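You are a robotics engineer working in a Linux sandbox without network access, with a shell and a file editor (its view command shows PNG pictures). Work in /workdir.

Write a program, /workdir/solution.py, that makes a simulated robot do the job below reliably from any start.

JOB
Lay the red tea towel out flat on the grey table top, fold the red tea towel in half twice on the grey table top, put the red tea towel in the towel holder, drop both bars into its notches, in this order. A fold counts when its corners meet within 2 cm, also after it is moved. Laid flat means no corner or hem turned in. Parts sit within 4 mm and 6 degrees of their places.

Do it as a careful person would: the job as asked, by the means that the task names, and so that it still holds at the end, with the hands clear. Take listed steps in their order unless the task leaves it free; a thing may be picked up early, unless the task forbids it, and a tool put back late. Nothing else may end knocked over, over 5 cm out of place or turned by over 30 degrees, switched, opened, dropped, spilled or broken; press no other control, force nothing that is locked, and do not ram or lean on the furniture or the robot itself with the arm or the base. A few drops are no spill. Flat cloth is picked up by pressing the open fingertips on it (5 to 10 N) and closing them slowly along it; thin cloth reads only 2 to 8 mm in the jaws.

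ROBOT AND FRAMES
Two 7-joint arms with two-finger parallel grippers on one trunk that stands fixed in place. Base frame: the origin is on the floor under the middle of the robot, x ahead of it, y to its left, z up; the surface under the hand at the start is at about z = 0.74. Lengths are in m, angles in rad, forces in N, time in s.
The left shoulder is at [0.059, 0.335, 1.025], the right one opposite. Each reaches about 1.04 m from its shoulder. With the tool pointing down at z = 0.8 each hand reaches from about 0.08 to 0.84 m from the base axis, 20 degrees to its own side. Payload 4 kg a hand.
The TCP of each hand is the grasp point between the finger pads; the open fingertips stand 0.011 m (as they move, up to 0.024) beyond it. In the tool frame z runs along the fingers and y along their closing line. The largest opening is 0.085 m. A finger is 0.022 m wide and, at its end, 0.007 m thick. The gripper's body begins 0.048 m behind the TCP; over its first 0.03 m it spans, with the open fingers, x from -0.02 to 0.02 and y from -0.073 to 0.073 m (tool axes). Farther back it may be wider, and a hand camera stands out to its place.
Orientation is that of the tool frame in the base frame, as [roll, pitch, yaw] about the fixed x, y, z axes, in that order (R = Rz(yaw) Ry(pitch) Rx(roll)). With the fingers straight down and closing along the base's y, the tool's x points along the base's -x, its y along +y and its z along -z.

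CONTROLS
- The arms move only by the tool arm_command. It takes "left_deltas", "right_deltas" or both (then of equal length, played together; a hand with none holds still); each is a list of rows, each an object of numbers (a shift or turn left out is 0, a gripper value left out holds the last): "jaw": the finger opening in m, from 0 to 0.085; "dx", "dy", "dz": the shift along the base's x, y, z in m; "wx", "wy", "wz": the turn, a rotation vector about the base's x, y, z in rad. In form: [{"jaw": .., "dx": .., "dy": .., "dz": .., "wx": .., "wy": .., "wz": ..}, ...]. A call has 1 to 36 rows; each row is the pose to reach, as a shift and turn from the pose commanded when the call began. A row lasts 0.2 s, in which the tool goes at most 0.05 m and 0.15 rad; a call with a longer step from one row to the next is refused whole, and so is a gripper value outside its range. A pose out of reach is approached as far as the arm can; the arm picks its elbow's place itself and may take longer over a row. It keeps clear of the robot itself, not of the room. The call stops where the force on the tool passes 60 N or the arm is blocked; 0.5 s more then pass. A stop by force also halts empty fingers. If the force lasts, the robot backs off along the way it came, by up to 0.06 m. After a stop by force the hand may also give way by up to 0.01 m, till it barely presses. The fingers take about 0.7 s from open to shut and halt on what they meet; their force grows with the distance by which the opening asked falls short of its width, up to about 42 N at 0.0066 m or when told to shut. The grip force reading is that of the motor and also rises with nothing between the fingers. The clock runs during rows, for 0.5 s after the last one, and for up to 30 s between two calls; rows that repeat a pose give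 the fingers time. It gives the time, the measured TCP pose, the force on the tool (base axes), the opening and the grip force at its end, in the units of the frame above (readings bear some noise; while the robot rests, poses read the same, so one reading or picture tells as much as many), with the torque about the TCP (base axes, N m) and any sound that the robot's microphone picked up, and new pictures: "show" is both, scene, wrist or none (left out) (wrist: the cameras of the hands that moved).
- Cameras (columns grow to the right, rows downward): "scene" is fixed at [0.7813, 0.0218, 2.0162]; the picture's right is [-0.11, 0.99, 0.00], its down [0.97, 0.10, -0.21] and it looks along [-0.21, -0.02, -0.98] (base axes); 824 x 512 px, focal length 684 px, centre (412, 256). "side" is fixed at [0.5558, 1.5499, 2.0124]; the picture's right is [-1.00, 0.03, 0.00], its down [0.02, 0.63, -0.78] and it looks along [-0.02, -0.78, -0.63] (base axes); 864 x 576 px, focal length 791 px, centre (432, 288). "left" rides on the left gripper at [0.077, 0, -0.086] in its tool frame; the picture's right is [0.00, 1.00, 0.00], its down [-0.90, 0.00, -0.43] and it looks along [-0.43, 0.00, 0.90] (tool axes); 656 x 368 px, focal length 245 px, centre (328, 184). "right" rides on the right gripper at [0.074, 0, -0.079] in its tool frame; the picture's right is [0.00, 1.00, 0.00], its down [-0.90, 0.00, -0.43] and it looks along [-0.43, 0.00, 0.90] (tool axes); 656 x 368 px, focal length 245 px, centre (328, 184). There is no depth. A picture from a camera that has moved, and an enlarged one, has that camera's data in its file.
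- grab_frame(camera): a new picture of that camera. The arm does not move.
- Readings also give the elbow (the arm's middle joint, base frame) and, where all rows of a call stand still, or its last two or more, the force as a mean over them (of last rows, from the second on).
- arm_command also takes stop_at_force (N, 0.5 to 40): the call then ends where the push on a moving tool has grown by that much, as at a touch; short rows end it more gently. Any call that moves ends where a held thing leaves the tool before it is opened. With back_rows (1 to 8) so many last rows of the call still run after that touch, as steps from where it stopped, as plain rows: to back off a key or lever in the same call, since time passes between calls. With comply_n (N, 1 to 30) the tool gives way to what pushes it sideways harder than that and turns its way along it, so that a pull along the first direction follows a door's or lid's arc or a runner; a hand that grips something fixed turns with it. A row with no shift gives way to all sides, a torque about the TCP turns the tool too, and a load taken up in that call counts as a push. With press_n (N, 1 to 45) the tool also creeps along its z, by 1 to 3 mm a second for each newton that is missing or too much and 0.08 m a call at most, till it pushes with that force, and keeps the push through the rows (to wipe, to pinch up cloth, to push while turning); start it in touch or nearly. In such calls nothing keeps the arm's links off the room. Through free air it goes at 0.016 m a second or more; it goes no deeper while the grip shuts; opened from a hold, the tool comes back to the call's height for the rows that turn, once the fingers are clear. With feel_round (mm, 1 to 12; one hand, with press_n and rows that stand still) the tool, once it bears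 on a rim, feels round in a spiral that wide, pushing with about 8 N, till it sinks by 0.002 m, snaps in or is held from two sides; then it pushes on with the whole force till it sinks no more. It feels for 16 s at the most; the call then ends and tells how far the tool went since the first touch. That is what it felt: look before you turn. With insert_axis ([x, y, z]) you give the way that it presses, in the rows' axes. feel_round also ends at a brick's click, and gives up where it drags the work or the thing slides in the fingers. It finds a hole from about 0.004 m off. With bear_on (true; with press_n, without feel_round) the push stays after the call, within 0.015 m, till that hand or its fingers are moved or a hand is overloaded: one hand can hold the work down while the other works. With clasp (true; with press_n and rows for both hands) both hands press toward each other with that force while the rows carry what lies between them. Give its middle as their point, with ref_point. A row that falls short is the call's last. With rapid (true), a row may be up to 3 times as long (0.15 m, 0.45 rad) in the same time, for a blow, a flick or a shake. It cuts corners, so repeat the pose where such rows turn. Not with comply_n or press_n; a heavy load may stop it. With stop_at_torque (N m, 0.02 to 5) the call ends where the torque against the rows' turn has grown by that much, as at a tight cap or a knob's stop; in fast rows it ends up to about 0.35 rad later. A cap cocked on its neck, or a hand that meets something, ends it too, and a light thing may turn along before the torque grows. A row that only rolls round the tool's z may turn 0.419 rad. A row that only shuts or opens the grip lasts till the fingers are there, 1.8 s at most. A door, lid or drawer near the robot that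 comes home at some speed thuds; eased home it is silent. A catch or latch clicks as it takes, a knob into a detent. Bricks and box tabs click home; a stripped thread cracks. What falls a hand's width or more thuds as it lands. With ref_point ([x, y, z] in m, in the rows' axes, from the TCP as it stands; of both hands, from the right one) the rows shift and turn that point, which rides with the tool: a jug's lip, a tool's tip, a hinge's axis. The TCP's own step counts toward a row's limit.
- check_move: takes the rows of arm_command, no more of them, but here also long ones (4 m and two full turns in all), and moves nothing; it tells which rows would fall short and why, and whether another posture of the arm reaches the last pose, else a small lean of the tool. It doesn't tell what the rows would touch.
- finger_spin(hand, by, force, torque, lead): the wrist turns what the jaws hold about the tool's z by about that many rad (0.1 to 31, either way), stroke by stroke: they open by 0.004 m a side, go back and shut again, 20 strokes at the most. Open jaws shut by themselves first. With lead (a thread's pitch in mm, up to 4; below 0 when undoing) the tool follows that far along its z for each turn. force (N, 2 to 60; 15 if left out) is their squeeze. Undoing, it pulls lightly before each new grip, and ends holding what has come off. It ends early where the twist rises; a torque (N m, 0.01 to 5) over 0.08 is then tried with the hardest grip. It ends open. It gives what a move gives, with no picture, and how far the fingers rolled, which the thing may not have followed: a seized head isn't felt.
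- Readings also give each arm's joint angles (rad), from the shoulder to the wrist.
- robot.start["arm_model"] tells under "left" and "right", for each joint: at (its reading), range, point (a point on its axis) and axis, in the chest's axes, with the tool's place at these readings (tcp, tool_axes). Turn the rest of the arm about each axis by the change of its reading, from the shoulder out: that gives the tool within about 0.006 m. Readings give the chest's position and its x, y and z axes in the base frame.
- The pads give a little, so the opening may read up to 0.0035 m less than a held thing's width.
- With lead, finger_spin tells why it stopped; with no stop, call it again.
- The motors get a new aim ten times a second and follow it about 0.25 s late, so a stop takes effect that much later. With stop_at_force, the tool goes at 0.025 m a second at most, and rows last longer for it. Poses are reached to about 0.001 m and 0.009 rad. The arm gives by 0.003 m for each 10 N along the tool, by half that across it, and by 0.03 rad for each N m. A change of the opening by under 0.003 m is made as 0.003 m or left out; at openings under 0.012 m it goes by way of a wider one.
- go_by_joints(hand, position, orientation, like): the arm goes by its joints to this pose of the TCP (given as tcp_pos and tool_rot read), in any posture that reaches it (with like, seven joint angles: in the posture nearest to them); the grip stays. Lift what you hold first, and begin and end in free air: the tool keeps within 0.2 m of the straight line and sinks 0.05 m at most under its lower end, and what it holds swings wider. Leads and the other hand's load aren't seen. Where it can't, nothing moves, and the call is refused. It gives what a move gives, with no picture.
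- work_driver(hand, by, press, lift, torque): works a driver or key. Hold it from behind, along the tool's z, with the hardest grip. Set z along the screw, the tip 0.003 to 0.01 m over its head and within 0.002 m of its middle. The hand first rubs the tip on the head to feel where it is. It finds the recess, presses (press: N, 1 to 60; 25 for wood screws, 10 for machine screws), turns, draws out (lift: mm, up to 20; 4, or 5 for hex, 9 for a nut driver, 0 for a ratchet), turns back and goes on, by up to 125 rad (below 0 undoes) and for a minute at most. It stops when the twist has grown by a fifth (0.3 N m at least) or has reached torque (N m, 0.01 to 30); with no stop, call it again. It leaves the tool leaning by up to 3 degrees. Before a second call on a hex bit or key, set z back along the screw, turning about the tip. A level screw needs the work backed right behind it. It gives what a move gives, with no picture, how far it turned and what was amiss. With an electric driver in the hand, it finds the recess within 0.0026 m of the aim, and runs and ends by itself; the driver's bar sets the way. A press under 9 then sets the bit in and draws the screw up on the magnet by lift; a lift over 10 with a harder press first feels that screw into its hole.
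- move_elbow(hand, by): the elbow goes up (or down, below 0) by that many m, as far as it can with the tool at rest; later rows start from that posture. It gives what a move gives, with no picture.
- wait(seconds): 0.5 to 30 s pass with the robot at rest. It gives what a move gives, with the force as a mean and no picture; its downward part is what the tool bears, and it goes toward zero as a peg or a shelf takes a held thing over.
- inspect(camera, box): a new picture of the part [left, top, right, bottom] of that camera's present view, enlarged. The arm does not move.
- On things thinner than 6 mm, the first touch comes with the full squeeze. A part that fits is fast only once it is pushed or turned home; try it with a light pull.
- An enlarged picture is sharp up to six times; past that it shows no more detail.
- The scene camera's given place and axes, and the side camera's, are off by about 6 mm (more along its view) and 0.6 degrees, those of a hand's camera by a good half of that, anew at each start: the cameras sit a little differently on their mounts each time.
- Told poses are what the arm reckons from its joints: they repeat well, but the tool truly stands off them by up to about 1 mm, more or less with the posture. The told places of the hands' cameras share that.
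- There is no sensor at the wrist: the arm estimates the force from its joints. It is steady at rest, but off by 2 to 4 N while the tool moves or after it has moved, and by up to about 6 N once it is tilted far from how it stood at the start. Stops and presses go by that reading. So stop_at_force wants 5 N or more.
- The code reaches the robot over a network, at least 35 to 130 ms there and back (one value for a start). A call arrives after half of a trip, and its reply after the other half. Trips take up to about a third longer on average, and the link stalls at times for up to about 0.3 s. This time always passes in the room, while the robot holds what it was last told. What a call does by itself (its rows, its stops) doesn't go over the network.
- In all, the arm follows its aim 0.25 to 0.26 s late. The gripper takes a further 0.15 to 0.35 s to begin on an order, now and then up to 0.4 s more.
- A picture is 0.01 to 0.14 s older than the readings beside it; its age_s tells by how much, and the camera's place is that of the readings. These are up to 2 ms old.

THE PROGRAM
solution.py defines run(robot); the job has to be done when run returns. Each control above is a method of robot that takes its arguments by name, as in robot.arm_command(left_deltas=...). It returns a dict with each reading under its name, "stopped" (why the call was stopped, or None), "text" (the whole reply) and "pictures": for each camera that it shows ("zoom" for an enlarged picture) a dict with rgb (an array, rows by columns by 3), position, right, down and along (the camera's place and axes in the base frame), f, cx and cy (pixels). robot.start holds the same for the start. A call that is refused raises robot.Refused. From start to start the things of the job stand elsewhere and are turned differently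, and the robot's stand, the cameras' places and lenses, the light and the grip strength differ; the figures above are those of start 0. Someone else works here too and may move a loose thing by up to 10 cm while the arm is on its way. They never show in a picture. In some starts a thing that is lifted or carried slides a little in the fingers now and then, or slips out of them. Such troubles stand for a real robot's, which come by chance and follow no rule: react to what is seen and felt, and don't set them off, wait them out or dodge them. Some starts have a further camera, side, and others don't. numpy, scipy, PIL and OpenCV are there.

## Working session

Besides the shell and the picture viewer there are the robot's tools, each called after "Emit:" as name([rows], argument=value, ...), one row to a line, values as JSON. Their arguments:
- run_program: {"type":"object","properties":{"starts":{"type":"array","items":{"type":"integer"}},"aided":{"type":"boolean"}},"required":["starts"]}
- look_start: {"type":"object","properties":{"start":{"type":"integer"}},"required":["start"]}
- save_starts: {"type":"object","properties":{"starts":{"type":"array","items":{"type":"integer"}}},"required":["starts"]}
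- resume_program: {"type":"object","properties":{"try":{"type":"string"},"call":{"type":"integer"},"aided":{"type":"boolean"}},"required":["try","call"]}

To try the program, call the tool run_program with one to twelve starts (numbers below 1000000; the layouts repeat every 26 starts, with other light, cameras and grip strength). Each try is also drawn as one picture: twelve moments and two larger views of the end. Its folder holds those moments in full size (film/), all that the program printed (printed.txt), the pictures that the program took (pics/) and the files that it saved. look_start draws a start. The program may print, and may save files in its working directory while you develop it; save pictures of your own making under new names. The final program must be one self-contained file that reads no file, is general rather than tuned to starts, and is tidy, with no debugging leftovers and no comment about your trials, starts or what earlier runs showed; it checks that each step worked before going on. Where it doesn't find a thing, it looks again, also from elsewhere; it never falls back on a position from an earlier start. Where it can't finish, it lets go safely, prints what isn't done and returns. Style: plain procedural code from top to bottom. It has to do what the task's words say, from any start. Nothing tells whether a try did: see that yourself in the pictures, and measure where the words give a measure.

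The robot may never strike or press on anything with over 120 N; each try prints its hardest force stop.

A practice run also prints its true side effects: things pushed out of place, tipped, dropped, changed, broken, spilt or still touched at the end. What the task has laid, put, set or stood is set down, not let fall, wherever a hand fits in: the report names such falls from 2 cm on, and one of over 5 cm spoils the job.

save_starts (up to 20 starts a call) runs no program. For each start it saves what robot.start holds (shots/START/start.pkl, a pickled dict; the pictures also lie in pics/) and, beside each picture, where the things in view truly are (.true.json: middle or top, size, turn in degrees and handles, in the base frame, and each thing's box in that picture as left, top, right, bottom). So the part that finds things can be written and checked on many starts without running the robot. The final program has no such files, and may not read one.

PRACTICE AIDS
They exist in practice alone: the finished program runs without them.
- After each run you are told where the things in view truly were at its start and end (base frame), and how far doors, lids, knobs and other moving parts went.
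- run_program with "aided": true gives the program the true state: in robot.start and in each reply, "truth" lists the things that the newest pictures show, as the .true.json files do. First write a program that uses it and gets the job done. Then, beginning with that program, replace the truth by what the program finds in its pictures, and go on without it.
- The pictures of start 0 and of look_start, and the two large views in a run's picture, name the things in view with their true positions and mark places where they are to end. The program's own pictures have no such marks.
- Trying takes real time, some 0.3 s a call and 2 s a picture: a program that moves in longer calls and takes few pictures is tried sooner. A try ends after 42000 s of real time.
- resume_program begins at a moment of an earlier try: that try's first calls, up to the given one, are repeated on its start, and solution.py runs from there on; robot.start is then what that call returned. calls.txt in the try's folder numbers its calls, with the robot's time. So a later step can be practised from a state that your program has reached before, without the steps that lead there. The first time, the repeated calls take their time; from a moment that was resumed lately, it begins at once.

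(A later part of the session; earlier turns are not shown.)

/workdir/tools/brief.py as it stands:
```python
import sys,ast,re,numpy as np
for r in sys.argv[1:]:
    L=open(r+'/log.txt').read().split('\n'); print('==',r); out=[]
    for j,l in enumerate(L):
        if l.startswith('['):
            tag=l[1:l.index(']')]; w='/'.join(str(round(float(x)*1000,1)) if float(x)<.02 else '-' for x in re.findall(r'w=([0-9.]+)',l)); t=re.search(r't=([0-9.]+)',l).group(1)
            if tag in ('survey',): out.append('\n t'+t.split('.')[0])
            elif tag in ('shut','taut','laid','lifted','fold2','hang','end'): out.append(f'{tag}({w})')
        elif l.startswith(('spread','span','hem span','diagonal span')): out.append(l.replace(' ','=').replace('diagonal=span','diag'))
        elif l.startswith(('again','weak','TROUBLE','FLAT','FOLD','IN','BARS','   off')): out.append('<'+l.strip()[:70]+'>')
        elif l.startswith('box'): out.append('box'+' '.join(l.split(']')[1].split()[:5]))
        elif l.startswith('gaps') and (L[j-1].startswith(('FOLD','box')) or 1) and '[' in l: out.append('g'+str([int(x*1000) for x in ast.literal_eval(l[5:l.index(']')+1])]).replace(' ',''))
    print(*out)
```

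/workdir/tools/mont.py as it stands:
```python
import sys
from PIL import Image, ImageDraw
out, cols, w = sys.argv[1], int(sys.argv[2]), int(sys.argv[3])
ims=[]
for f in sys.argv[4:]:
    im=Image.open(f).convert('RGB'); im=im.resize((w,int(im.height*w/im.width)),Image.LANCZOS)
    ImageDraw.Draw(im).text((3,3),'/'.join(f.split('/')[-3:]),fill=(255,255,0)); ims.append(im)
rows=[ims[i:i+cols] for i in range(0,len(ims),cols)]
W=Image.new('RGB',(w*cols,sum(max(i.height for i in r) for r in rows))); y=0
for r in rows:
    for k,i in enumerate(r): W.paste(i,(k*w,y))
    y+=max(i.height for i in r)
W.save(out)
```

Emit:
run_program(starts=[1,2,5,7,8,11,12,14,15,16,18,19], aided=true)

```text
start 1: the program ran to its end; ended at 573 s after 214 calls; force stops 0; side effects: none; picture: runs/076_start1/film.png
truly, at the start (base frame, m): red tea towel middle [0.559, -0.349, 0.765], its own corners [[0.542, -0.246, 0.746], [0.435, -0.323, 0.741], [0.511, -0.495, 0.741], [0.708, -0.268, 0.741]], 22% lying open; grey table top top [0.678, -0.424, 0.74], turned -90.0 degrees; towel holder top [0.618, -0.724, 0.748], turned -90.0 degrees; dark wooden bar middle [0.386, -0.74, 0.751], turned -4.0 degrees; dark wooden bar middle [0.456, -0.742, 0.751], turned -179.0 degrees; scrap dish middle [0.443, 0.184, 0.751], turned -90.0 degrees; tap handle middle [0.528, 0.324, 0.892], turned -90.0 degrees; ribbed cover nut middle [0.568, 0.324, 0.852], turned -90.0 degrees
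truly, at the end (base frame, m): red tea towel middle [0.567, -0.25, 0.742], its own corners [[0.708, -0.048, 0.776], [0.414, -0.009, 0.743], [0.41, -0.504, 0.741], [0.693, -0.47, 0.743]], 84% lying open; grey table top top [0.678, -0.424, 0.74], turned -90.0 degrees; towel holder top [0.618, -0.724, 0.748], turned -90.0 degrees; dark wooden bar middle [0.386, -0.74, 0.751], turned -4.0 degrees; dark wooden bar middle [0.456, -0.742, 0.751], turned -179.0 degrees; towel holder middle [0.618, -0.724, 0.77], turned -90.0 degrees; leaflet middle [0.847, 0.324, 0.873], turned -90.0 degrees; scrap dish middle [0.443, 0.184, 0.751], turned -90.0 degrees
Not done: laying, folding and stowing the towel; dropping the bars into their notches (the towel does not lie flat).

start 2: the program ran to its end; ended at 591 s after 220 calls; force stops 0; side effects: none; picture: runs/076_start2/film.png
truly, at the start (base frame, m): red tea towel middle [0.565, -0.261, 0.766], its own corners [[0.564, -0.181, 0.745], [0.472, -0.272, 0.743], [0.509, -0.384, 0.743], [0.692, -0.176, 0.741]], 18% lying open; grey table top top [0.678, -0.374, 0.74], turned -90.0 degrees; towel holder top [0.618, -0.674, 0.748], turned -90.0 degrees; dark wooden bar middle [0.381, -0.644, 0.751], turned -178.0 degrees; dark wooden bar middle [0.453, -0.625, 0.751], turned 178.0 degrees; scrap dish middle [0.443, 0.234, 0.751], turned -90.0 degrees; tap handle middle [0.528, 0.374, 0.892], turned -90.0 degrees; towel holder middle [0.618, -0.674, 0.77], turned -90.0 degrees; ribbed cover nut middle [0.568, 0.374, 0.852], turned -90.0 degrees
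truly, at the end (base frame, m): red tea towel middle [0.57, -0.191, 0.742], its own corners [[0.406, 0.062, 0.741], [0.691, 0.039, 0.743], [0.709, -0.433, 0.758], [0.408, -0.436, 0.742]], 88% lying open; grey table top top [0.678, -0.374, 0.74], turned -90.0 degrees; towel holder top [0.618, -0.674, 0.748], turned -90.0 degrees; dark wooden bar middle [0.381, -0.644, 0.751], turned -178.0 degrees; dark wooden bar middle [0.453, -0.625, 0.751], turned 178.0 degrees; towel holder middle [0.618, -0.674, 0.77], turned -90.0 degrees; leaflet middle [0.847, 0.374, 0.873], turned -90.0 degrees; scrap dish middle [0.443, 0.234, 0.751], turned -90.0 degrees
Not done: laying, folding and stowing the towel; dropping the bars into their notches (the towel does not lie flat).

start 5: the program ran to its end; ended at 611 s after 225 calls; force stops 0; side effects: none; picture: runs/076_start5/film.png
truly, at the start (base frame, m): red tea towel middle [0.52, 0.228, 0.767], its own corners [[0.498, 0.309, 0.741], [0.44, 0.201, 0.742], [0.504, 0.187, 0.786], [0.647, 0.336, 0.749]], 17% lying open; grey table top top [0.678, 0.026, 0.74], turned -90.0 degrees; towel holder top [0.618, -0.274, 0.748], turned -90.0 degrees; dark wooden bar middle [0.394, -0.242, 0.751], turned 178.0 degrees; dark wooden bar middle [0.445, -0.279, 0.751], turned 179.0 degrees; towel holder middle [0.618, -0.274, 0.77], turned -90.0 degrees
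truly, at the end (base frame, m): red tea towel middle [0.563, 0.201, 0.743], its own corners [[0.416, -0.055, 0.741], [0.675, -0.009, 0.769], [0.723, 0.408, 0.769], [0.409, 0.431, 0.747]], 84% lying open; grey table top top [0.678, 0.026, 0.74], turned -90.0 degrees; towel holder top [0.618, -0.274, 0.748], turned -90.0 degrees; dark wooden bar middle [0.394, -0.242, 0.751], turned 178.0 degrees; dark wooden bar middle [0.445, -0.279, 0.751], turned 179.0 degrees; towel holder middle [0.618, -0.274, 0.77], turned -90.0 degrees
Not done: laying, folding and stowing the towel; dropping the bars into their notches (time cap).

start 7: the program ran to its end; ended at 507 s after 197 calls; force stops 0; side effects: none; picture: runs/076_start7/film.png
truly, at the start (base frame, m): red tea towel middle [0.447, -0.008, 0.765], its own corners [[0.405, 0.076, 0.741], [0.352, -0.029, 0.741], [0.446, -0.041, 0.786], [0.6, 0.091, 0.743]], 21% lying open; grey table top top [0.578, -0.174, 0.74], turned -90.0 degrees; towel holder top [0.518, -0.474, 0.748], turned -90.0 degrees; dark wooden bar middle [0.271, -0.492, 0.751], turned -179.0 degrees; dark wooden bar middle [0.327, -0.404, 0.751], turned -176.0 degrees; towel holder middle [0.518, -0.474, 0.77], turned -90.0 degrees
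truly, at the end (base frame, m): red tea towel middle [0.554, 0.024, 0.742], its own corners [[0.364, -0.211, 0.741], [0.676, -0.214, 0.759], [0.712, 0.263, 0.752], [0.423, 0.279, 0.753]], 89% lying open; grey table top top [0.578, -0.174, 0.74], turned -90.0 degrees; towel holder top [0.518, -0.474, 0.748], turned -90.0 degrees; dark wooden bar middle [0.271, -0.492, 0.751], turned -179.0 degrees; dark wooden bar middle [0.327, -0.404, 0.751], turned -176.0 degrees; leaflet middle [0.746, 0.574, 0.873], turned -90.0 degrees; towel holder middle [0.518, -0.474, 0.77], turned -90.0 degrees
Not done: laying, folding and stowing the towel; dropping the bars into their notches (the towel does not lie flat).

start 8: the program ran to its end; ended at 488 s after 184 calls; force stops 0; side effects: none; picture: runs/076_start8/film.png
truly, at the start (base frame, m): red tea towel middle [0.452, -0.046, 0.768], its own corners [[0.458, 0.04, 0.741], [0.369, -0.033, 0.741], [0.373, -0.175, 0.769], [0.607, -0.019, 0.741]], 19% lying open; grey table top top [0.578, -0.174, 0.74], turned -90.0 degrees; towel holder top [0.518, -0.474, 0.748], turned -90.0 degrees; dark wooden bar middle [0.264, -0.445, 0.751], turned 178.0 degrees; dark wooden bar middle [0.332, -0.449, 0.751], turned 173.0 degrees; towel holder middle [0.518, -0.474, 0.77], turned -90.0 degrees
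truly, at the end (base frame, m): red tea towel middle [0.549, 0.013, 0.741], its own corners [[0.683, 0.259, 0.746], [0.386, 0.255, 0.751], [0.383, -0.231, 0.744], [0.682, -0.236, 0.743]], 91% lying open; grey table top top [0.578, -0.174, 0.74], turned -90.0 degrees; towel holder top [0.518, -0.474, 0.748], turned -90.0 degrees; dark wooden bar middle [0.264, -0.445, 0.751], turned 178.0 degrees; dark wooden bar middle [0.332, -0.449, 0.751], turned 173.0 degrees; scrap dish middle [0.343, 0.434, 0.751], turned -90.0 degrees; towel holder middle [0.518, -0.474, 0.77], turned -90.0 degrees
Not done: laying, folding and stowing the towel; dropping the bars into their notches (the towel does not lie flat).

start 11: the program ran to its end; ended at 553 s after 212 calls; force stops 0; side effects: none; picture: runs/076_start11/film.png
truly, at the start (base frame, m): red tea towel middle [0.568, -0.104, 0.767], its own corners [[0.526, -0.025, 0.742], [0.468, -0.141, 0.744], [0.629, -0.243, 0.741], [0.663, 0.013, 0.741]], 20% lying open; grey table top top [0.678, -0.324, 0.74], turned -90.0 degrees; towel holder top [0.618, -0.624, 0.748], turned -90.0 degrees; dark wooden bar middle [0.376, -0.602, 0.751], turned 172.0 degrees; dark wooden bar middle [0.454, -0.64, 0.751], turned -178.0 degrees; towel holder middle [0.618, -0.624, 0.77], turned -90.0 degrees
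truly, at the end (base frame, m): red tea towel middle [0.574, -0.146, 0.742], its own corners [[0.695, 0.096, 0.774], [0.415, 0.094, 0.741], [0.423, -0.399, 0.741], [0.695, -0.371, 0.742]], 82% lying open; grey table top top [0.678, -0.324, 0.74], turned -90.0 degrees; towel holder top [0.618, -0.624, 0.748], turned -90.0 degrees; dark wooden bar middle [0.376, -0.602, 0.751], turned 172.0 degrees; dark wooden bar middle [0.454, -0.64, 0.751], turned -178.0 degrees; towel holder middle [0.618, -0.624, 0.77], turned -90.0 degrees; tap handle middle [0.529, 0.424, 0.892], turned -90.0 degrees; ribbed cover nut middle [0.568, 0.424, 0.852], turned -90.0 degrees; leaflet middle [0.847, 0.424, 0.873], turned -90.0 degrees; scrap dish middle [0.443, 0.284, 0.751], turned -90.0 degrees
Not done: laying, folding and stowing the towel; dropping the bars into their notches (the towel does not lie flat).

start 12: the program ran to its end; ended at 615 s after 234 calls; force stops 0; side effects: none; picture: runs/076_start12/film.png
truly, at the start (base frame, m): red tea towel middle [0.566, 0.148, 0.766], its own corners [[0.598, 0.241, 0.741], [0.469, 0.191, 0.741], [0.51, -0.026, 0.741], [0.712, 0.184, 0.741]], 23% lying open; grey table top top [0.678, 0.026, 0.74], turned -90.0 degrees; towel holder top [0.618, -0.274, 0.748], turned -90.0 degrees; dark wooden bar middle [0.38, -0.238, 0.751], turned -8.0 degrees; dark wooden bar middle [0.446, -0.291, 0.751], turned 179.0 degrees; towel holder middle [0.618, -0.274, 0.77], turned -90.0 degrees
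truly, at the end (base frame, m): red tea towel middle [0.619, -0.27, 0.752], its own corners [[0.536, -0.149, 0.749], [0.534, -0.15, 0.75], [0.543, -0.142, 0.758], [0.531, -0.167, 0.76]], 25% lying open; grey table top top [0.678, 0.026, 0.74], turned -90.0 degrees; towel holder top [0.618, -0.274, 0.748], turned -90.0 degrees; dark wooden bar middle [0.618, -0.343, 0.793], turned -90.0 degrees; dark wooden bar middle [0.446, -0.291, 0.751], turned 179.0 degrees; towel holder middle [0.618, -0.274, 0.77], turned -90.0 degrees
Not done: dropping the bars into their notches (time cap).

start 14: the program ran to its end; ended at 482 s after 188 calls; force stops 0; side effects: none; picture: runs/076_start14/film.png
truly, at the start (base frame, m): red tea towel middle [0.596, 0.083, 0.766], its own corners [[0.569, 0.173, 0.743], [0.493, 0.073, 0.748], [0.56, 0.077, 0.801], [0.763, 0.145, 0.742]], 18% lying open; grey table top top [0.728, -0.024, 0.74], turned -90.0 degrees; towel holder top [0.668, -0.324, 0.748], turned -90.0 degrees; dark wooden bar middle [0.418, -0.329, 0.751], turned 176.0 degrees; dark wooden bar middle [0.501, -0.328, 0.751], turned -176.0 degrees; towel holder middle [0.668, -0.324, 0.77], turned -90.0 degrees
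truly, at the end (base frame, m): red tea towel middle [0.598, 0.161, 0.741], its own corners [[0.744, -0.077, 0.759], [0.438, -0.079, 0.755], [0.42, 0.405, 0.741], [0.754, 0.389, 0.763]], 92% lying open; grey table top top [0.728, -0.024, 0.74], turned -90.0 degrees; towel holder top [0.668, -0.324, 0.748], turned -90.0 degrees; dark wooden bar middle [0.418, -0.329, 0.751], turned 176.0 degrees; dark wooden bar middle [0.501, -0.328, 0.751], turned -176.0 degrees; towel holder middle [0.668, -0.324, 0.77], turned -90.0 degrees; leaflet middle [0.897, 0.724, 0.873], turned -90.0 degrees; scrap dish middle [0.493, 0.584, 0.751], turned -90.0 degrees
Not done: laying, folding and stowing the towel; dropping the bars into their notches (the towel does not lie flat).

start 15: the program ran to its end; ended at 589 s after 232 calls; force stops 0; side effects: none; picture: runs/076_start15/film.png
truly, at the start (base frame, m): red tea towel middle [0.553, 0.109, 0.761], its own corners [[0.542, 0.189, 0.741], [0.46, 0.096, 0.741], [0.48, -0.001, 0.742], [0.706, 0.151, 0.743]], 20% lying open; grey table top top [0.678, -0.074, 0.74], turned -90.0 degrees; towel holder top [0.618, -0.374, 0.748], turned -90.0 degrees; dark wooden bar middle [0.379, -0.317, 0.751], turned -173.0 degrees; dark wooden bar middle [0.456, -0.394, 0.751], turned -177.0 degrees; towel holder middle [0.618, -0.374, 0.77], turned -90.0 degrees
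truly, at the end (base frame, m): red tea towel middle [0.541, 0.129, 0.742], its own corners [[0.371, 0.376, 0.745], [0.675, 0.371, 0.751], [0.682, -0.117, 0.745], [0.373, -0.121, 0.741]], 91% lying open; grey table top top [0.678, -0.074, 0.74], turned -90.0 degrees; towel holder top [0.618, -0.374, 0.748], turned -90.0 degrees; dark wooden bar middle [0.379, -0.317, 0.751], turned -173.0 degrees; dark wooden bar middle [0.456, -0.394, 0.751], turned -177.0 degrees; leaflet middle [0.846, 0.674, 0.873], turned -90.0 degrees; tap handle middle [0.528, 0.674, 0.892], turned -90.0 degrees; ribbed cover nut middle [0.568, 0.674, 0.852], turned -90.0 degrees; towel holder middle [0.618, -0.374, 0.77], turned -90.0 degrees; scrap dish middle [0.443, 0.534, 0.751], turned -90.0 degrees
Not done: laying, folding and stowing the towel; dropping the bars into their notches (the towel does not lie flat).

start 16: the program ran to its end; ended at 575 s after 214 calls; force stops 0; side effects: none; picture: runs/076_start16/film.png
truly, at the start (base frame, m): red tea towel middle [0.606, 0.187, 0.766], its own corners [[0.61, 0.281, 0.741], [0.519, 0.189, 0.741], [0.571, 0.169, 0.803], [0.74, 0.25, 0.743]], 18% lying open; grey table top top [0.678, 0.026, 0.74], turned -90.0 degrees; towel holder top [0.618, -0.274, 0.748], turned -90.0 degrees; dark wooden bar middle [0.371, -0.27, 0.751], turned 1.0 degrees; dark wooden bar middle [0.436, -0.282, 0.751], turned -179.0 degrees; towel holder middle [0.618, -0.274, 0.77], turned -90.0 degrees
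truly, at the end (base frame, m): red tea towel middle [0.544, 0.204, 0.742], its own corners [[0.374, -0.044, 0.748], [0.687, -0.016, 0.748], [0.668, 0.451, 0.761], [0.378, 0.441, 0.741]], 91% lying open; grey table top top [0.678, 0.026, 0.74], turned -90.0 degrees; towel holder top [0.618, -0.274, 0.748], turned -90.0 degrees; dark wooden bar middle [0.371, -0.27, 0.751], turned 1.0 degrees; dark wooden bar middle [0.436, -0.282, 0.751], turned -179.0 degrees; scrap dish middle [0.443, 0.634, 0.751], turned -90.0 degrees; towel holder middle [0.618, -0.274, 0.77], turned -90.0 degrees
Not done: laying, folding and stowing the towel; dropping the bars into their notches (the towel does not lie flat).

start 18: the program ran to its end; ended at 502 s after 188 calls; force stops 0; side effects: none; picture: runs/076_start18/film.png
truly, at the start (base frame, m): red tea towel middle [0.668, 0.224, 0.764], its own corners [[0.637, 0.311, 0.741], [0.563, 0.198, 0.741], [0.614, 0.089, 0.749], [0.753, 0.318, 0.746]], 20% lying open; grey table top top [0.778, 0.026, 0.74], turned -90.0 degrees; towel holder top [0.718, -0.274, 0.748], turned -90.0 degrees; dark wooden bar middle [0.472, -0.304, 0.751], turned 178.0 degrees; dark wooden bar middle [0.541, -0.281, 0.751], turned -172.0 degrees
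truly, at the end (base frame, m): red tea towel middle [0.665, 0.207, 0.742], its own corners [[0.812, -0.033, 0.745], [0.507, -0.048, 0.741], [0.486, 0.451, 0.741], [0.814, 0.453, 0.753]], 92% lying open; grey table top top [0.778, 0.026, 0.74], turned -90.0 degrees; towel holder top [0.718, -0.274, 0.748], turned -90.0 degrees; dark wooden bar middle [0.472, -0.304, 0.751], turned 178.0 degrees; dark wooden bar middle [0.541, -0.281, 0.751], turned -172.0 degrees; towel holder middle [0.718, -0.274, 0.77], turned -90.0 degrees; leaflet middle [0.946, 0.774, 0.873], turned -90.0 degrees; scrap dish middle [0.543, 0.634, 0.751], turned -90.0 degrees
Not done: laying, folding and stowing the towel; dropping the bars into their notches (the towel does not lie flat).

start 19: the program ran to its end; ended at 615 s after 210 calls; force stops 0; side effects: none; picture: runs/076_start19/film.png
truly, at the start (base frame, m): red tea towel middle [0.535, 0.221, 0.767], its own corners [[0.469, 0.294, 0.744], [0.446, 0.192, 0.741], [0.529, 0.178, 0.783], [0.654, 0.334, 0.741]], 17% lying open; grey table top top [0.678, 0.026, 0.74], turned -90.0 degrees; towel holder top [0.618, -0.274, 0.748], turned -90.0 degrees; dark wooden bar middle [0.386, -0.283, 0.751], turned 180.0 degrees; dark wooden bar middle [0.448, -0.275, 0.751], turned -178.0 degrees; towel holder middle [0.618, -0.274, 0.77], turned -90.0 degrees
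truly, at the end (base frame, m): red tea towel middle [0.599, 0.228, 0.761], its own corners [[0.59, 0.131, 0.741], [0.617, 0.192, 0.741], [0.524, 0.13, 0.741], [0.58, 0.238, 0.741]], 17% lying open; grey table top top [0.678, 0.026, 0.74], turned -90.0 degrees; towel holder top [0.618, -0.274, 0.748], turned -90.0 degrees; dark wooden bar middle [0.386, -0.283, 0.751], turned 180.0 degrees; dark wooden bar middle [0.448, -0.275, 0.751], turned -178.0 degrees; towel holder middle [0.618, -0.274, 0.77], turned -90.0 degrees
Not done: laying, folding and stowing the towel; dropping the bars into their notches (time cap).
```

```bash
cd /workdir
python3 tools/brief.py runs/076_start{1,8,12,15,18} | cut -c1-230 | sed 's/<off[^>]*>//g'
```

```text
== runs/076_start1

 t15 spread=0.2289 shut(-/2.3) hang(-/2.3) shut(2.1/2.3) diag=0.5916 taut(2.3/2.3) laid(2.1/2.3) shut(2.1/2.3)  <off right 0.0181 stopped in row 12 (left hand
 t106 spread=0.8975 
 t127 spread=0.9034 shut(2.3/2.3) laid(2.3/2.3) 
 t152 spread=0.9505 shut(7.1/2.3) laid(7.1/2.3) 
 t178 spread=0.9386 box92.8 0.4916 0.3266 0.0049 0.0088 g[303,311,497,484,586,571] box92.7 0.4892 0.3245 0.005 0.0117 shut(2.3/2.3) laid(2.3/2.3) 
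 t204 spread=0.9549 box89.9 0.495 0.3296 0.0037 0.0063 g[311,308,495,495,588,580] box90.0 0.493 0.3288 0.0041 0.0082 shut(2.8/2.3) laid(2.8/2.3) 
 t231 spread=0.9489 box90.6 0.496 0.3275 0.0045 0.0042 g[304,312,497,480,584,571] box90.7 0.494 0.327 0.0049 0.0064 shut(2.3/2.3) laid(2.3/2.3) 
 t258 spread=0.9543 box90.0 0.4953 0.3299 0.008 0.0065 g[306,309,496,486,585,574] box90.0 0.4939 0.3283 0.0076 0.0069 shut(2.8/-) hang(2.3/-) shut(2.3/2.3)  <
 t344 spread=0.9109 shut(6.9/2.3) laid(6.9/2.3) 
 t372 spread=0.943 shut(2.3/2.3) laid(2.3/2.3) 
 t398 spread=0.9546 box89.8 0.495 0.3301 0.0059 0.007 g[303,317,493,492,584,580] box89.8 0.493 0.3289 0.0052 0.0094 shut(9.2/2.3) laid(2.8/2.3) 
 t426 spread=0.9498 box90.3 0.4958 0.3284 0.0045 0.0061 g[307,314,495,481,587,569] box90.5 0.4944 0.3273 0.0047 0.0085 shut(2.3/2.3) laid(2.3/2.3) 
 t454 spread=0.9549 box89.7 0.4952 0.3297 0.0033 0.0064 g[310,315,494,491,585,581] box89.7 0.4933 0.328 0.0038 0.0079 shut(7.6/2.3) laid(7.6/2.3) 
 t482 spread=0.9521 box92.4 0.4925 0.3281 0.0049 0.0322 g[341,312,498,482,589,587] box92.4 0.4906 0.3277 0.0053 0.0372 shut(-/2.8)  hang(-/2.8) shut(2.1/2.8) <off left 0.0112 stopped in row 21 (right hand): t
== runs/076_start8

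 t15 spread=0.2052 shut(-/2.0) hang(-/2.0) shut(2.0/2.0) diag=0.5915 taut(2.0/2.0) laid(2.0/2.0) shut(2.0/2.0)  <off right 0.0308 stopped in row 8 (right hand
 t104 spread=0.8715 
 t123 spread=0.8695 shut(2.4/4.1) laid(2.4/2.4) 
 t149 spread=0.951 shut(5.3/7.7)   <weak> 
 t163 spread=0.9334 shut(2.4/1.5) <weak> 
 t177 spread=0.9374 shut(2.4/2.4) laid(2.0/2.4) 
 t203 spread=0.9507 box89.9 0.4942 0.3317 0.0162 0.02 g[285,355,498,471,607,549] box90.2 0.4924 0.3338 0.0171 0.0174 shut(2.4/2.7) laid(2.4/2.7) 
 t233 spread=0.9506 box90.1 0.4951 0.3285 0.0082 0.0068 g[302,311,495,489,586,573] box89.9 0.495 0.3275 0.0044 0.0084 shut(7.1/2.4) laid(2.4/2.4) 
 t263 spread=0.9416 box89.7 0.4999 0.3225 0.0078 0.02 g[285,322,496,477,592,553] box89.8 0.4976 0.3227 0.0079 0.0225 shut(3.6/2.7) laid(2.7/2.7) 
 t290 spread=0.9564 box90.7 0.4981 0.3292 0.007 0.0059 g[303,309,495,491,586,574] box90.8 0.4959 0.3281 0.0035 0.0077 shut(2.4/-) hang(2.4/-) shut(2.4/2.7)  <
 t390 spread=0.9169 shut(2.7/3.6) laid(2.7/2.7) 
 t417 spread=0.9535 shut(3.2/2.4) laid(1.5/2.4) 
 t444 spread=0.9301 box91.1 0.4959 0.32 0.0093 0.0171 g[278,319,496,483,593,552] box91.2 0.494 0.32 0.0095 0.0179 shut(4.1/2.7) laid(2.4/2.4) 
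 t473 spread=0.9527 box89.7 0.495 0.3287 0.0042 0.0074 g[306,310,494,493,584,579] box89.7 0.4935 0.3277 0.0051 0.0088 shut(1.5/2.7) <weak> <TROUBLE the towel does not lie flat> end(-/-) g[297,299,495,486,575,573]
== runs/076_start12

 t14 spread=0.2341 shut(-/2.1) hang(-/2.1) shut(2.1/2.1)   diag=0.5897 taut(2.1/2.1) l
 t106 spread=0.911 
 t124 spread=0.9025 shut(2.4/2.4) laid(2.4/2.4) 
 t149 spread=0.9493 shut(2.4/4.9) laid(2.4/3.2) 
 t174 spread=0.9551 box90.0 0.4974 0.3282 0.0037 0.0061 g[308,307,478,498,586,568] box89.8 0.496 0.3262 0.0038 0.0074 shut(3.8/3.5) laid(2.8/2.8) 
 t201 spread=0.9515 box89.9 0.4962 0.3276 0.0068 0.011 g[312,307,489,493,586,575] box89.9 0.4947 0.327 0.0059 0.0145 shut(2.4/2.4) laid(2.4/2.4) 
 t229 spread=0.9564 box89.5 0.4966 0.3299 0.0045 0.0058 g[309,310,478,496,584,569] box89.5 0.4946 0.3276 0.0048 0.0073 shut(2.4/3.2) laid(2.4/2.8) 
 t257 spread=0.9524 box90.1 0.4969 0.3279 0.0054 0.0103 g[313,308,489,493,587,575] box90.0 0.4944 0.327 0.0036 0.013 shut(9.5/-) hang(10.1/-) shut(10.1/7.3)  
 t359 spread=0.8382 shut(5.9/3.2) laid(2.4/2.8) 
 t385 spread=0.9432 shut(2.4/6.3) laid(2.4/2.4) 
 t411 spread=0.9544 box89.5 0.4953 0.33 0.0051 0.0069 g[310,315,479,497,585,574] box89.6 0.4925 0.3291 0.0063 0.0075 shut(5.9/2.4) laid(2.4/2.4) 
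 t440 spread=0.9499 box90.0 0.496 0.3272 0.005 0.0088 g[312,307,486,494,586,573] box90.1 0.494 0.3262 0.0041 0.0122 shut(3.2/5.6) laid(2.8/2.4) 
 t469 spread=1.0326 box88.5 0.4968 0.3575 0.0058 0.0056 g[336,350,477,498,597,595] box88.7 0.4946 0.3567 0.0064 0.0065 <FLAT> shut(3.5/3.2) hang(2.8/2.8) laid(2.8/2.8) <FOLD1> 
 t498 box90.0 0.499 0.1811 0.0066 0.0048 g[3,4,497,498,500,495] box90.0 0.4963 0.1782 0.0066 0.006 shut(-/5.6) <FOLD2> g[3,20,13,17,15,12] box-89.0 0.2443 0.1786 0.0045 0.0065 shut(-/7.3) g[2,26,18,18,16,16] g[2,28,22,14,13,20] <I
== runs/076_start15

 t14 spread=0.2179 shut(-/1.6) <weak> shut(-/2.3) hang(-/2.3) shut(2.1/2.3) diag=0.5909 taut(2.3/2.1) laid(2.3/1.6) shut(1.6/1.6) <weak> shut(3.1/1.6)  <off r
 t119 spread=0.8913 
 t140 spread=0.8646 shut(2.9/2.3) laid(2.9/2.3) 
 t164 spread=0.95 shut(-/8.8) hang(-/8.8) shut(2.3/8.8)   diag=0.5761 taut(2.3/2.3) la
 t248 spread=0.4505 shut(-/4.4) hang(-/3.9) shut(2.9/3.9)   diag=0.5776 taut(2.9/3.9) 
 t332 spread=0.8645 shut(2.3/8.1)   <weak> 
 t347 spread=0.8322 shut(2.9/8.3)   <weak> 
 t362 spread=0.8168 shut(6.5/-) hang(2.3/-) shut(2.3/2.1)   diag=0.576 taut(2.9/2.1) l
 t457 spread=0.8954 shut(2.1/2.3) laid(2.1/2.3) 
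 t482 spread=0.947 shut(2.1/2.3) laid(2.1/2.3) 
 t507 spread=0.9585 box90.4 0.4965 0.3272 0.0049 0.0313 g[340,312,495,483,583,592] box90.4 0.4943 0.3266 0.0056 0.0383 shut(7.5/2.3)  <off right 0.0035 stoppe
 t523 spread=0.946 box90.6 0.4976 0.3225 0.0104 0.0291 g[334,298,490,484,582,578] box90.8 0.4955 0.3211 0.0069 0.0374 shut(2.9/7.3)  <off right 0.0023 stopped
 t539 spread=0.9088 shut(3.9/2.9) laid(3.6/2.9) 
 t563 spread=0.9718 box89.2 0.4936 0.3373 0.0094 0.007 g[332,337,480,495,591,592] box89.3 0.4916 0.3363 0.0092 0.0082 shut(2.3/2.3) laid(2.3/2.3) <TROUBLE the towel does not lie flat> end(-/-) g[304,309,497,488,583,577]
== runs/076_start18

 t15 spread=0.2084 shut(2.0/-) hang(1.7/-) shut(1.7/2.0) diag=0.5922 taut(1.7/2.0) laid(1.7/2.0) shut(2.4/2.0)  <off right 0.0293 stopped in row 9 (left hand)
 t109 spread=0.9091 
 t130 spread=0.8999 shut(2.4/2.4) laid(2.4/2.4) 
 t157 spread=1.0364 shut(5.1/2.4) laid(2.4/2.4) 
 t185 spread=0.9586 box89.6 0.4971 0.3297 0.0042 0.007 g[306,306,489,499,585,577] box89.7 0.4947 0.3275 0.0052 0.0084 shut(2.7/2.4) laid(2.7/2.4) 
 t211 spread=0.9539 box92.4 0.4963 0.3293 0.0056 0.0176 g[302,319,494,492,591,575] box92.4 0.4937 0.3289 0.0062 0.0188 shut(6.1/2.4) laid(2.4/2.4) 
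 t238 spread=0.9587 box89.9 0.497 0.3305 0.0042 0.0077 g[311,314,488,498,587,580] box90.1 0.495 0.3286 0.0044 0.0095 shut(4.4/2.4) laid(2.4/2.4) 
 t267 spread=0.9537 box92.6 0.4962 0.3292 0.0067 0.017 g[303,316,495,492,590,575] box92.6 0.494 0.3274 0.0077 0.0192 shut(-/2.0)  hang(-/2.0) shut(2.4/2.0) <off left 0.0097 stopped in row 21 (right hand): the
 t356 spread=0.8884 shut(2.4/2.7) laid(2.4/2.4) 
 t382 spread=0.9533 shut(2.7/2.4) laid(2.7/2.4) 
 t407 spread=1.0342 box90.0 0.4947 0.3591 0.0109 0.006 g[339,331,480,497,599,586] box89.7 0.4932 0.3578 0.0112 0.0062 shut(2.4/5.4)  <off right 0.0039 stopped
 t426 spread=1.0072 box89.8 0.4932 0.3505 0.0137 0.006 g[332,311,485,486,589,576] box89.9 0.491 0.3499 0.0127 0.0066 shut(8.2/2.4) laid(1.7/2.4) 
 t454 spread=0.9516 box93.6 0.4921 0.3325 0.0123 0.0162 g[331,315,494,490,587,591] box93.6 0.4898 0.3322 0.0124 0.018 shut(6.5/4.1)  <off right 0.0038 stopped
 t473 spread=0.9385 box93.9 0.4907 0.3291 0.014 0.0118 g[322,305,485,493,579,583] box93.9 0.4885 0.3284 0.0141 0.0124 shut(2.4/2.7) laid(2.4/2.4) <TROUBLE the towel does not lie flat> end(-/-) g[305,328,486,499,584,588]
```

```bash
cd /workdir; ls runs/076_start12/v*measure.jpg | head -3; python3 tools/mont.py /tmp/m.jpg 2 850 $(ls runs/076_start12/v*measure.jpg | sed -n 2p) $(ls runs/076_start1/v*measure.jpg | sed -n 2p) $(ls runs/076_start18/v*measure.jpg | sed -n 1p) $(ls runs/076_start12/v*measure.jpg | tail -2 | head -1); grep -A1 -E "^\[(laid|survey)\]" runs/076_start12/log.txt | grep -v '^--' | sed -n 9,28p | cut -c1-200
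```

```text
runs/076_start12/v16_measure.jpg
runs/076_start12/v20_measure.jpg
runs/076_start12/v24_measure.jpg
[survey] t=124.5 real=1664 l:[0.5, 0.37, 1.103] y90 w=0.0851 F=[-0.2, 0.0, -0.4] r:[0.494, 0.054, 1.103] y270 w=0.0851 F=[2.0, 0.9, 0.2]
       [[0.702, 0.45, 0.752], [0.41, 0.444, 0.741], [0.42, -0.05, 0.741], [0.696, -0.025, 0.744]] 0.86 0.762 
[laid] t=142.6 real=1938 l:[0.686, 0.449, 0.78] y90 w=0.0024 F=[-0.3, 0.0, 0.4] r:[0.685, -0.02, 0.781] y270 w=0.0024 F=[0.1, 0.1, -0.8]
       [[0.368, 0.462, 0.741], [0.686, 0.458, 0.78], [0.685, -0.028, 0.781], [0.372, -0.025, 0.746]] 0.91 0.794 
[survey] t=149.9 real=1990 l:[0.5, 0.37, 1.103] y90 w=0.0851 F=[0.7, -2.2, 0.0] r:[0.494, 0.054, 1.102] y270 w=0.0847 F=[3.0, -0.2, 1.6]
       [[0.37, 0.463, 0.741], [0.68, 0.461, 0.754], [0.686, -0.031, 0.742], [0.375, -0.025, 0.746]] 0.91 0.763 
[laid] t=167.0 real=2143 l:[0.686, 0.449, 0.78] y90 w=0.0024 F=[-1.2, -1.1, 0.2] r:[0.685, -0.02, 0.78] y270 w=0.0032 F=[0.6, -0.7, 1.1]
       [[0.685, 0.458, 0.78], [0.371, 0.46, 0.741], [0.368, -0.036, 0.741], [0.685, -0.016, 0.791]] 0.92 0.799 
[survey] t=174.1 real=2173 l:[0.501, 0.37, 1.102] y90 w=0.0851 F=[-0.3, -1.6, 0.4] r:[0.495, 0.054, 1.102] y270 w=0.0847 F=[0.7, -0.1, 1.2]
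       [[0.681, 0.459, 0.743], [0.373, 0.459, 0.741], [0.373, -0.039, 0.741], [0.679, -0.019, 0.75]] 0.92 0.754 
[laid] t=193.0 real=2330 l:[0.686, 0.451, 0.781] y90 w=0.0028 F=[1.4, -1.6, 1.4] r:[0.686, -0.021, 0.78] y270 w=0.0028 F=[0.7, 1.8, -0.1]
       [[0.369, 0.462, 0.741], [0.685, 0.46, 0.78], [0.685, -0.03, 0.779], [0.377, -0.026, 0.751]] 0.91 0.794 
[survey] t=201.7 real=2376 l:[0.499, 0.37, 1.103] y90 w=0.0851 F=[-1.1, -0.4, 1.0] r:[0.495, 0.052, 1.102] y270 w=0.0851 F=[1.0, 1.7, -0.4]
       [[0.371, 0.464, 0.741], [0.683, 0.462, 0.753], [0.684, -0.031, 0.742], [0.377, -0.025, 0.751]] 0.91 0.762 
[laid] t=222.1 real=2567 l:[0.686, 0.449, 0.78] y90 w=0.0024 F=[-1.1, -1.3, -0.3] r:[0.685, -0.02, 0.78] y270 w=0.0024 F=[1.8, 0.0, 0.7]
       [[0.686, 0.458, 0.779], [0.37, 0.461, 0.741], [0.367, -0.035, 0.741], [0.684, -0.014, 0.794]] 0.92 0.794 
[survey] t=229.4 real=2608 l:[0.5, 0.37, 1.102] y90 w=0.0847 F=[0.5, 0.1, -0.4] r:[0.495, 0.053, 1.102] y270 w=0.0851 F=[1.5, 1.2, -0.1]
       [[0.679, 0.459, 0.743], [0.37, 0.461, 0.741], [0.367, -0.035, 0.741], [0.676, -0.019, 0.757]] 0.93 0.757 
[laid] t=248.6 real=2771 l:[0.685, 0.45, 0.781] y90 w=0.0024 F=[-0.2, -0.5, -0.5] r:[0.685, -0.021, 0.781] y270 w=0.0028 F=[0.5, 1.3, -0.7]
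       [[0.367, 0.463, 0.741], [0.684, 0.46, 0.78], [0.685, -0.031, 0.78], [0.375, -0.026, 0.752]] 0.92 0.794 
```

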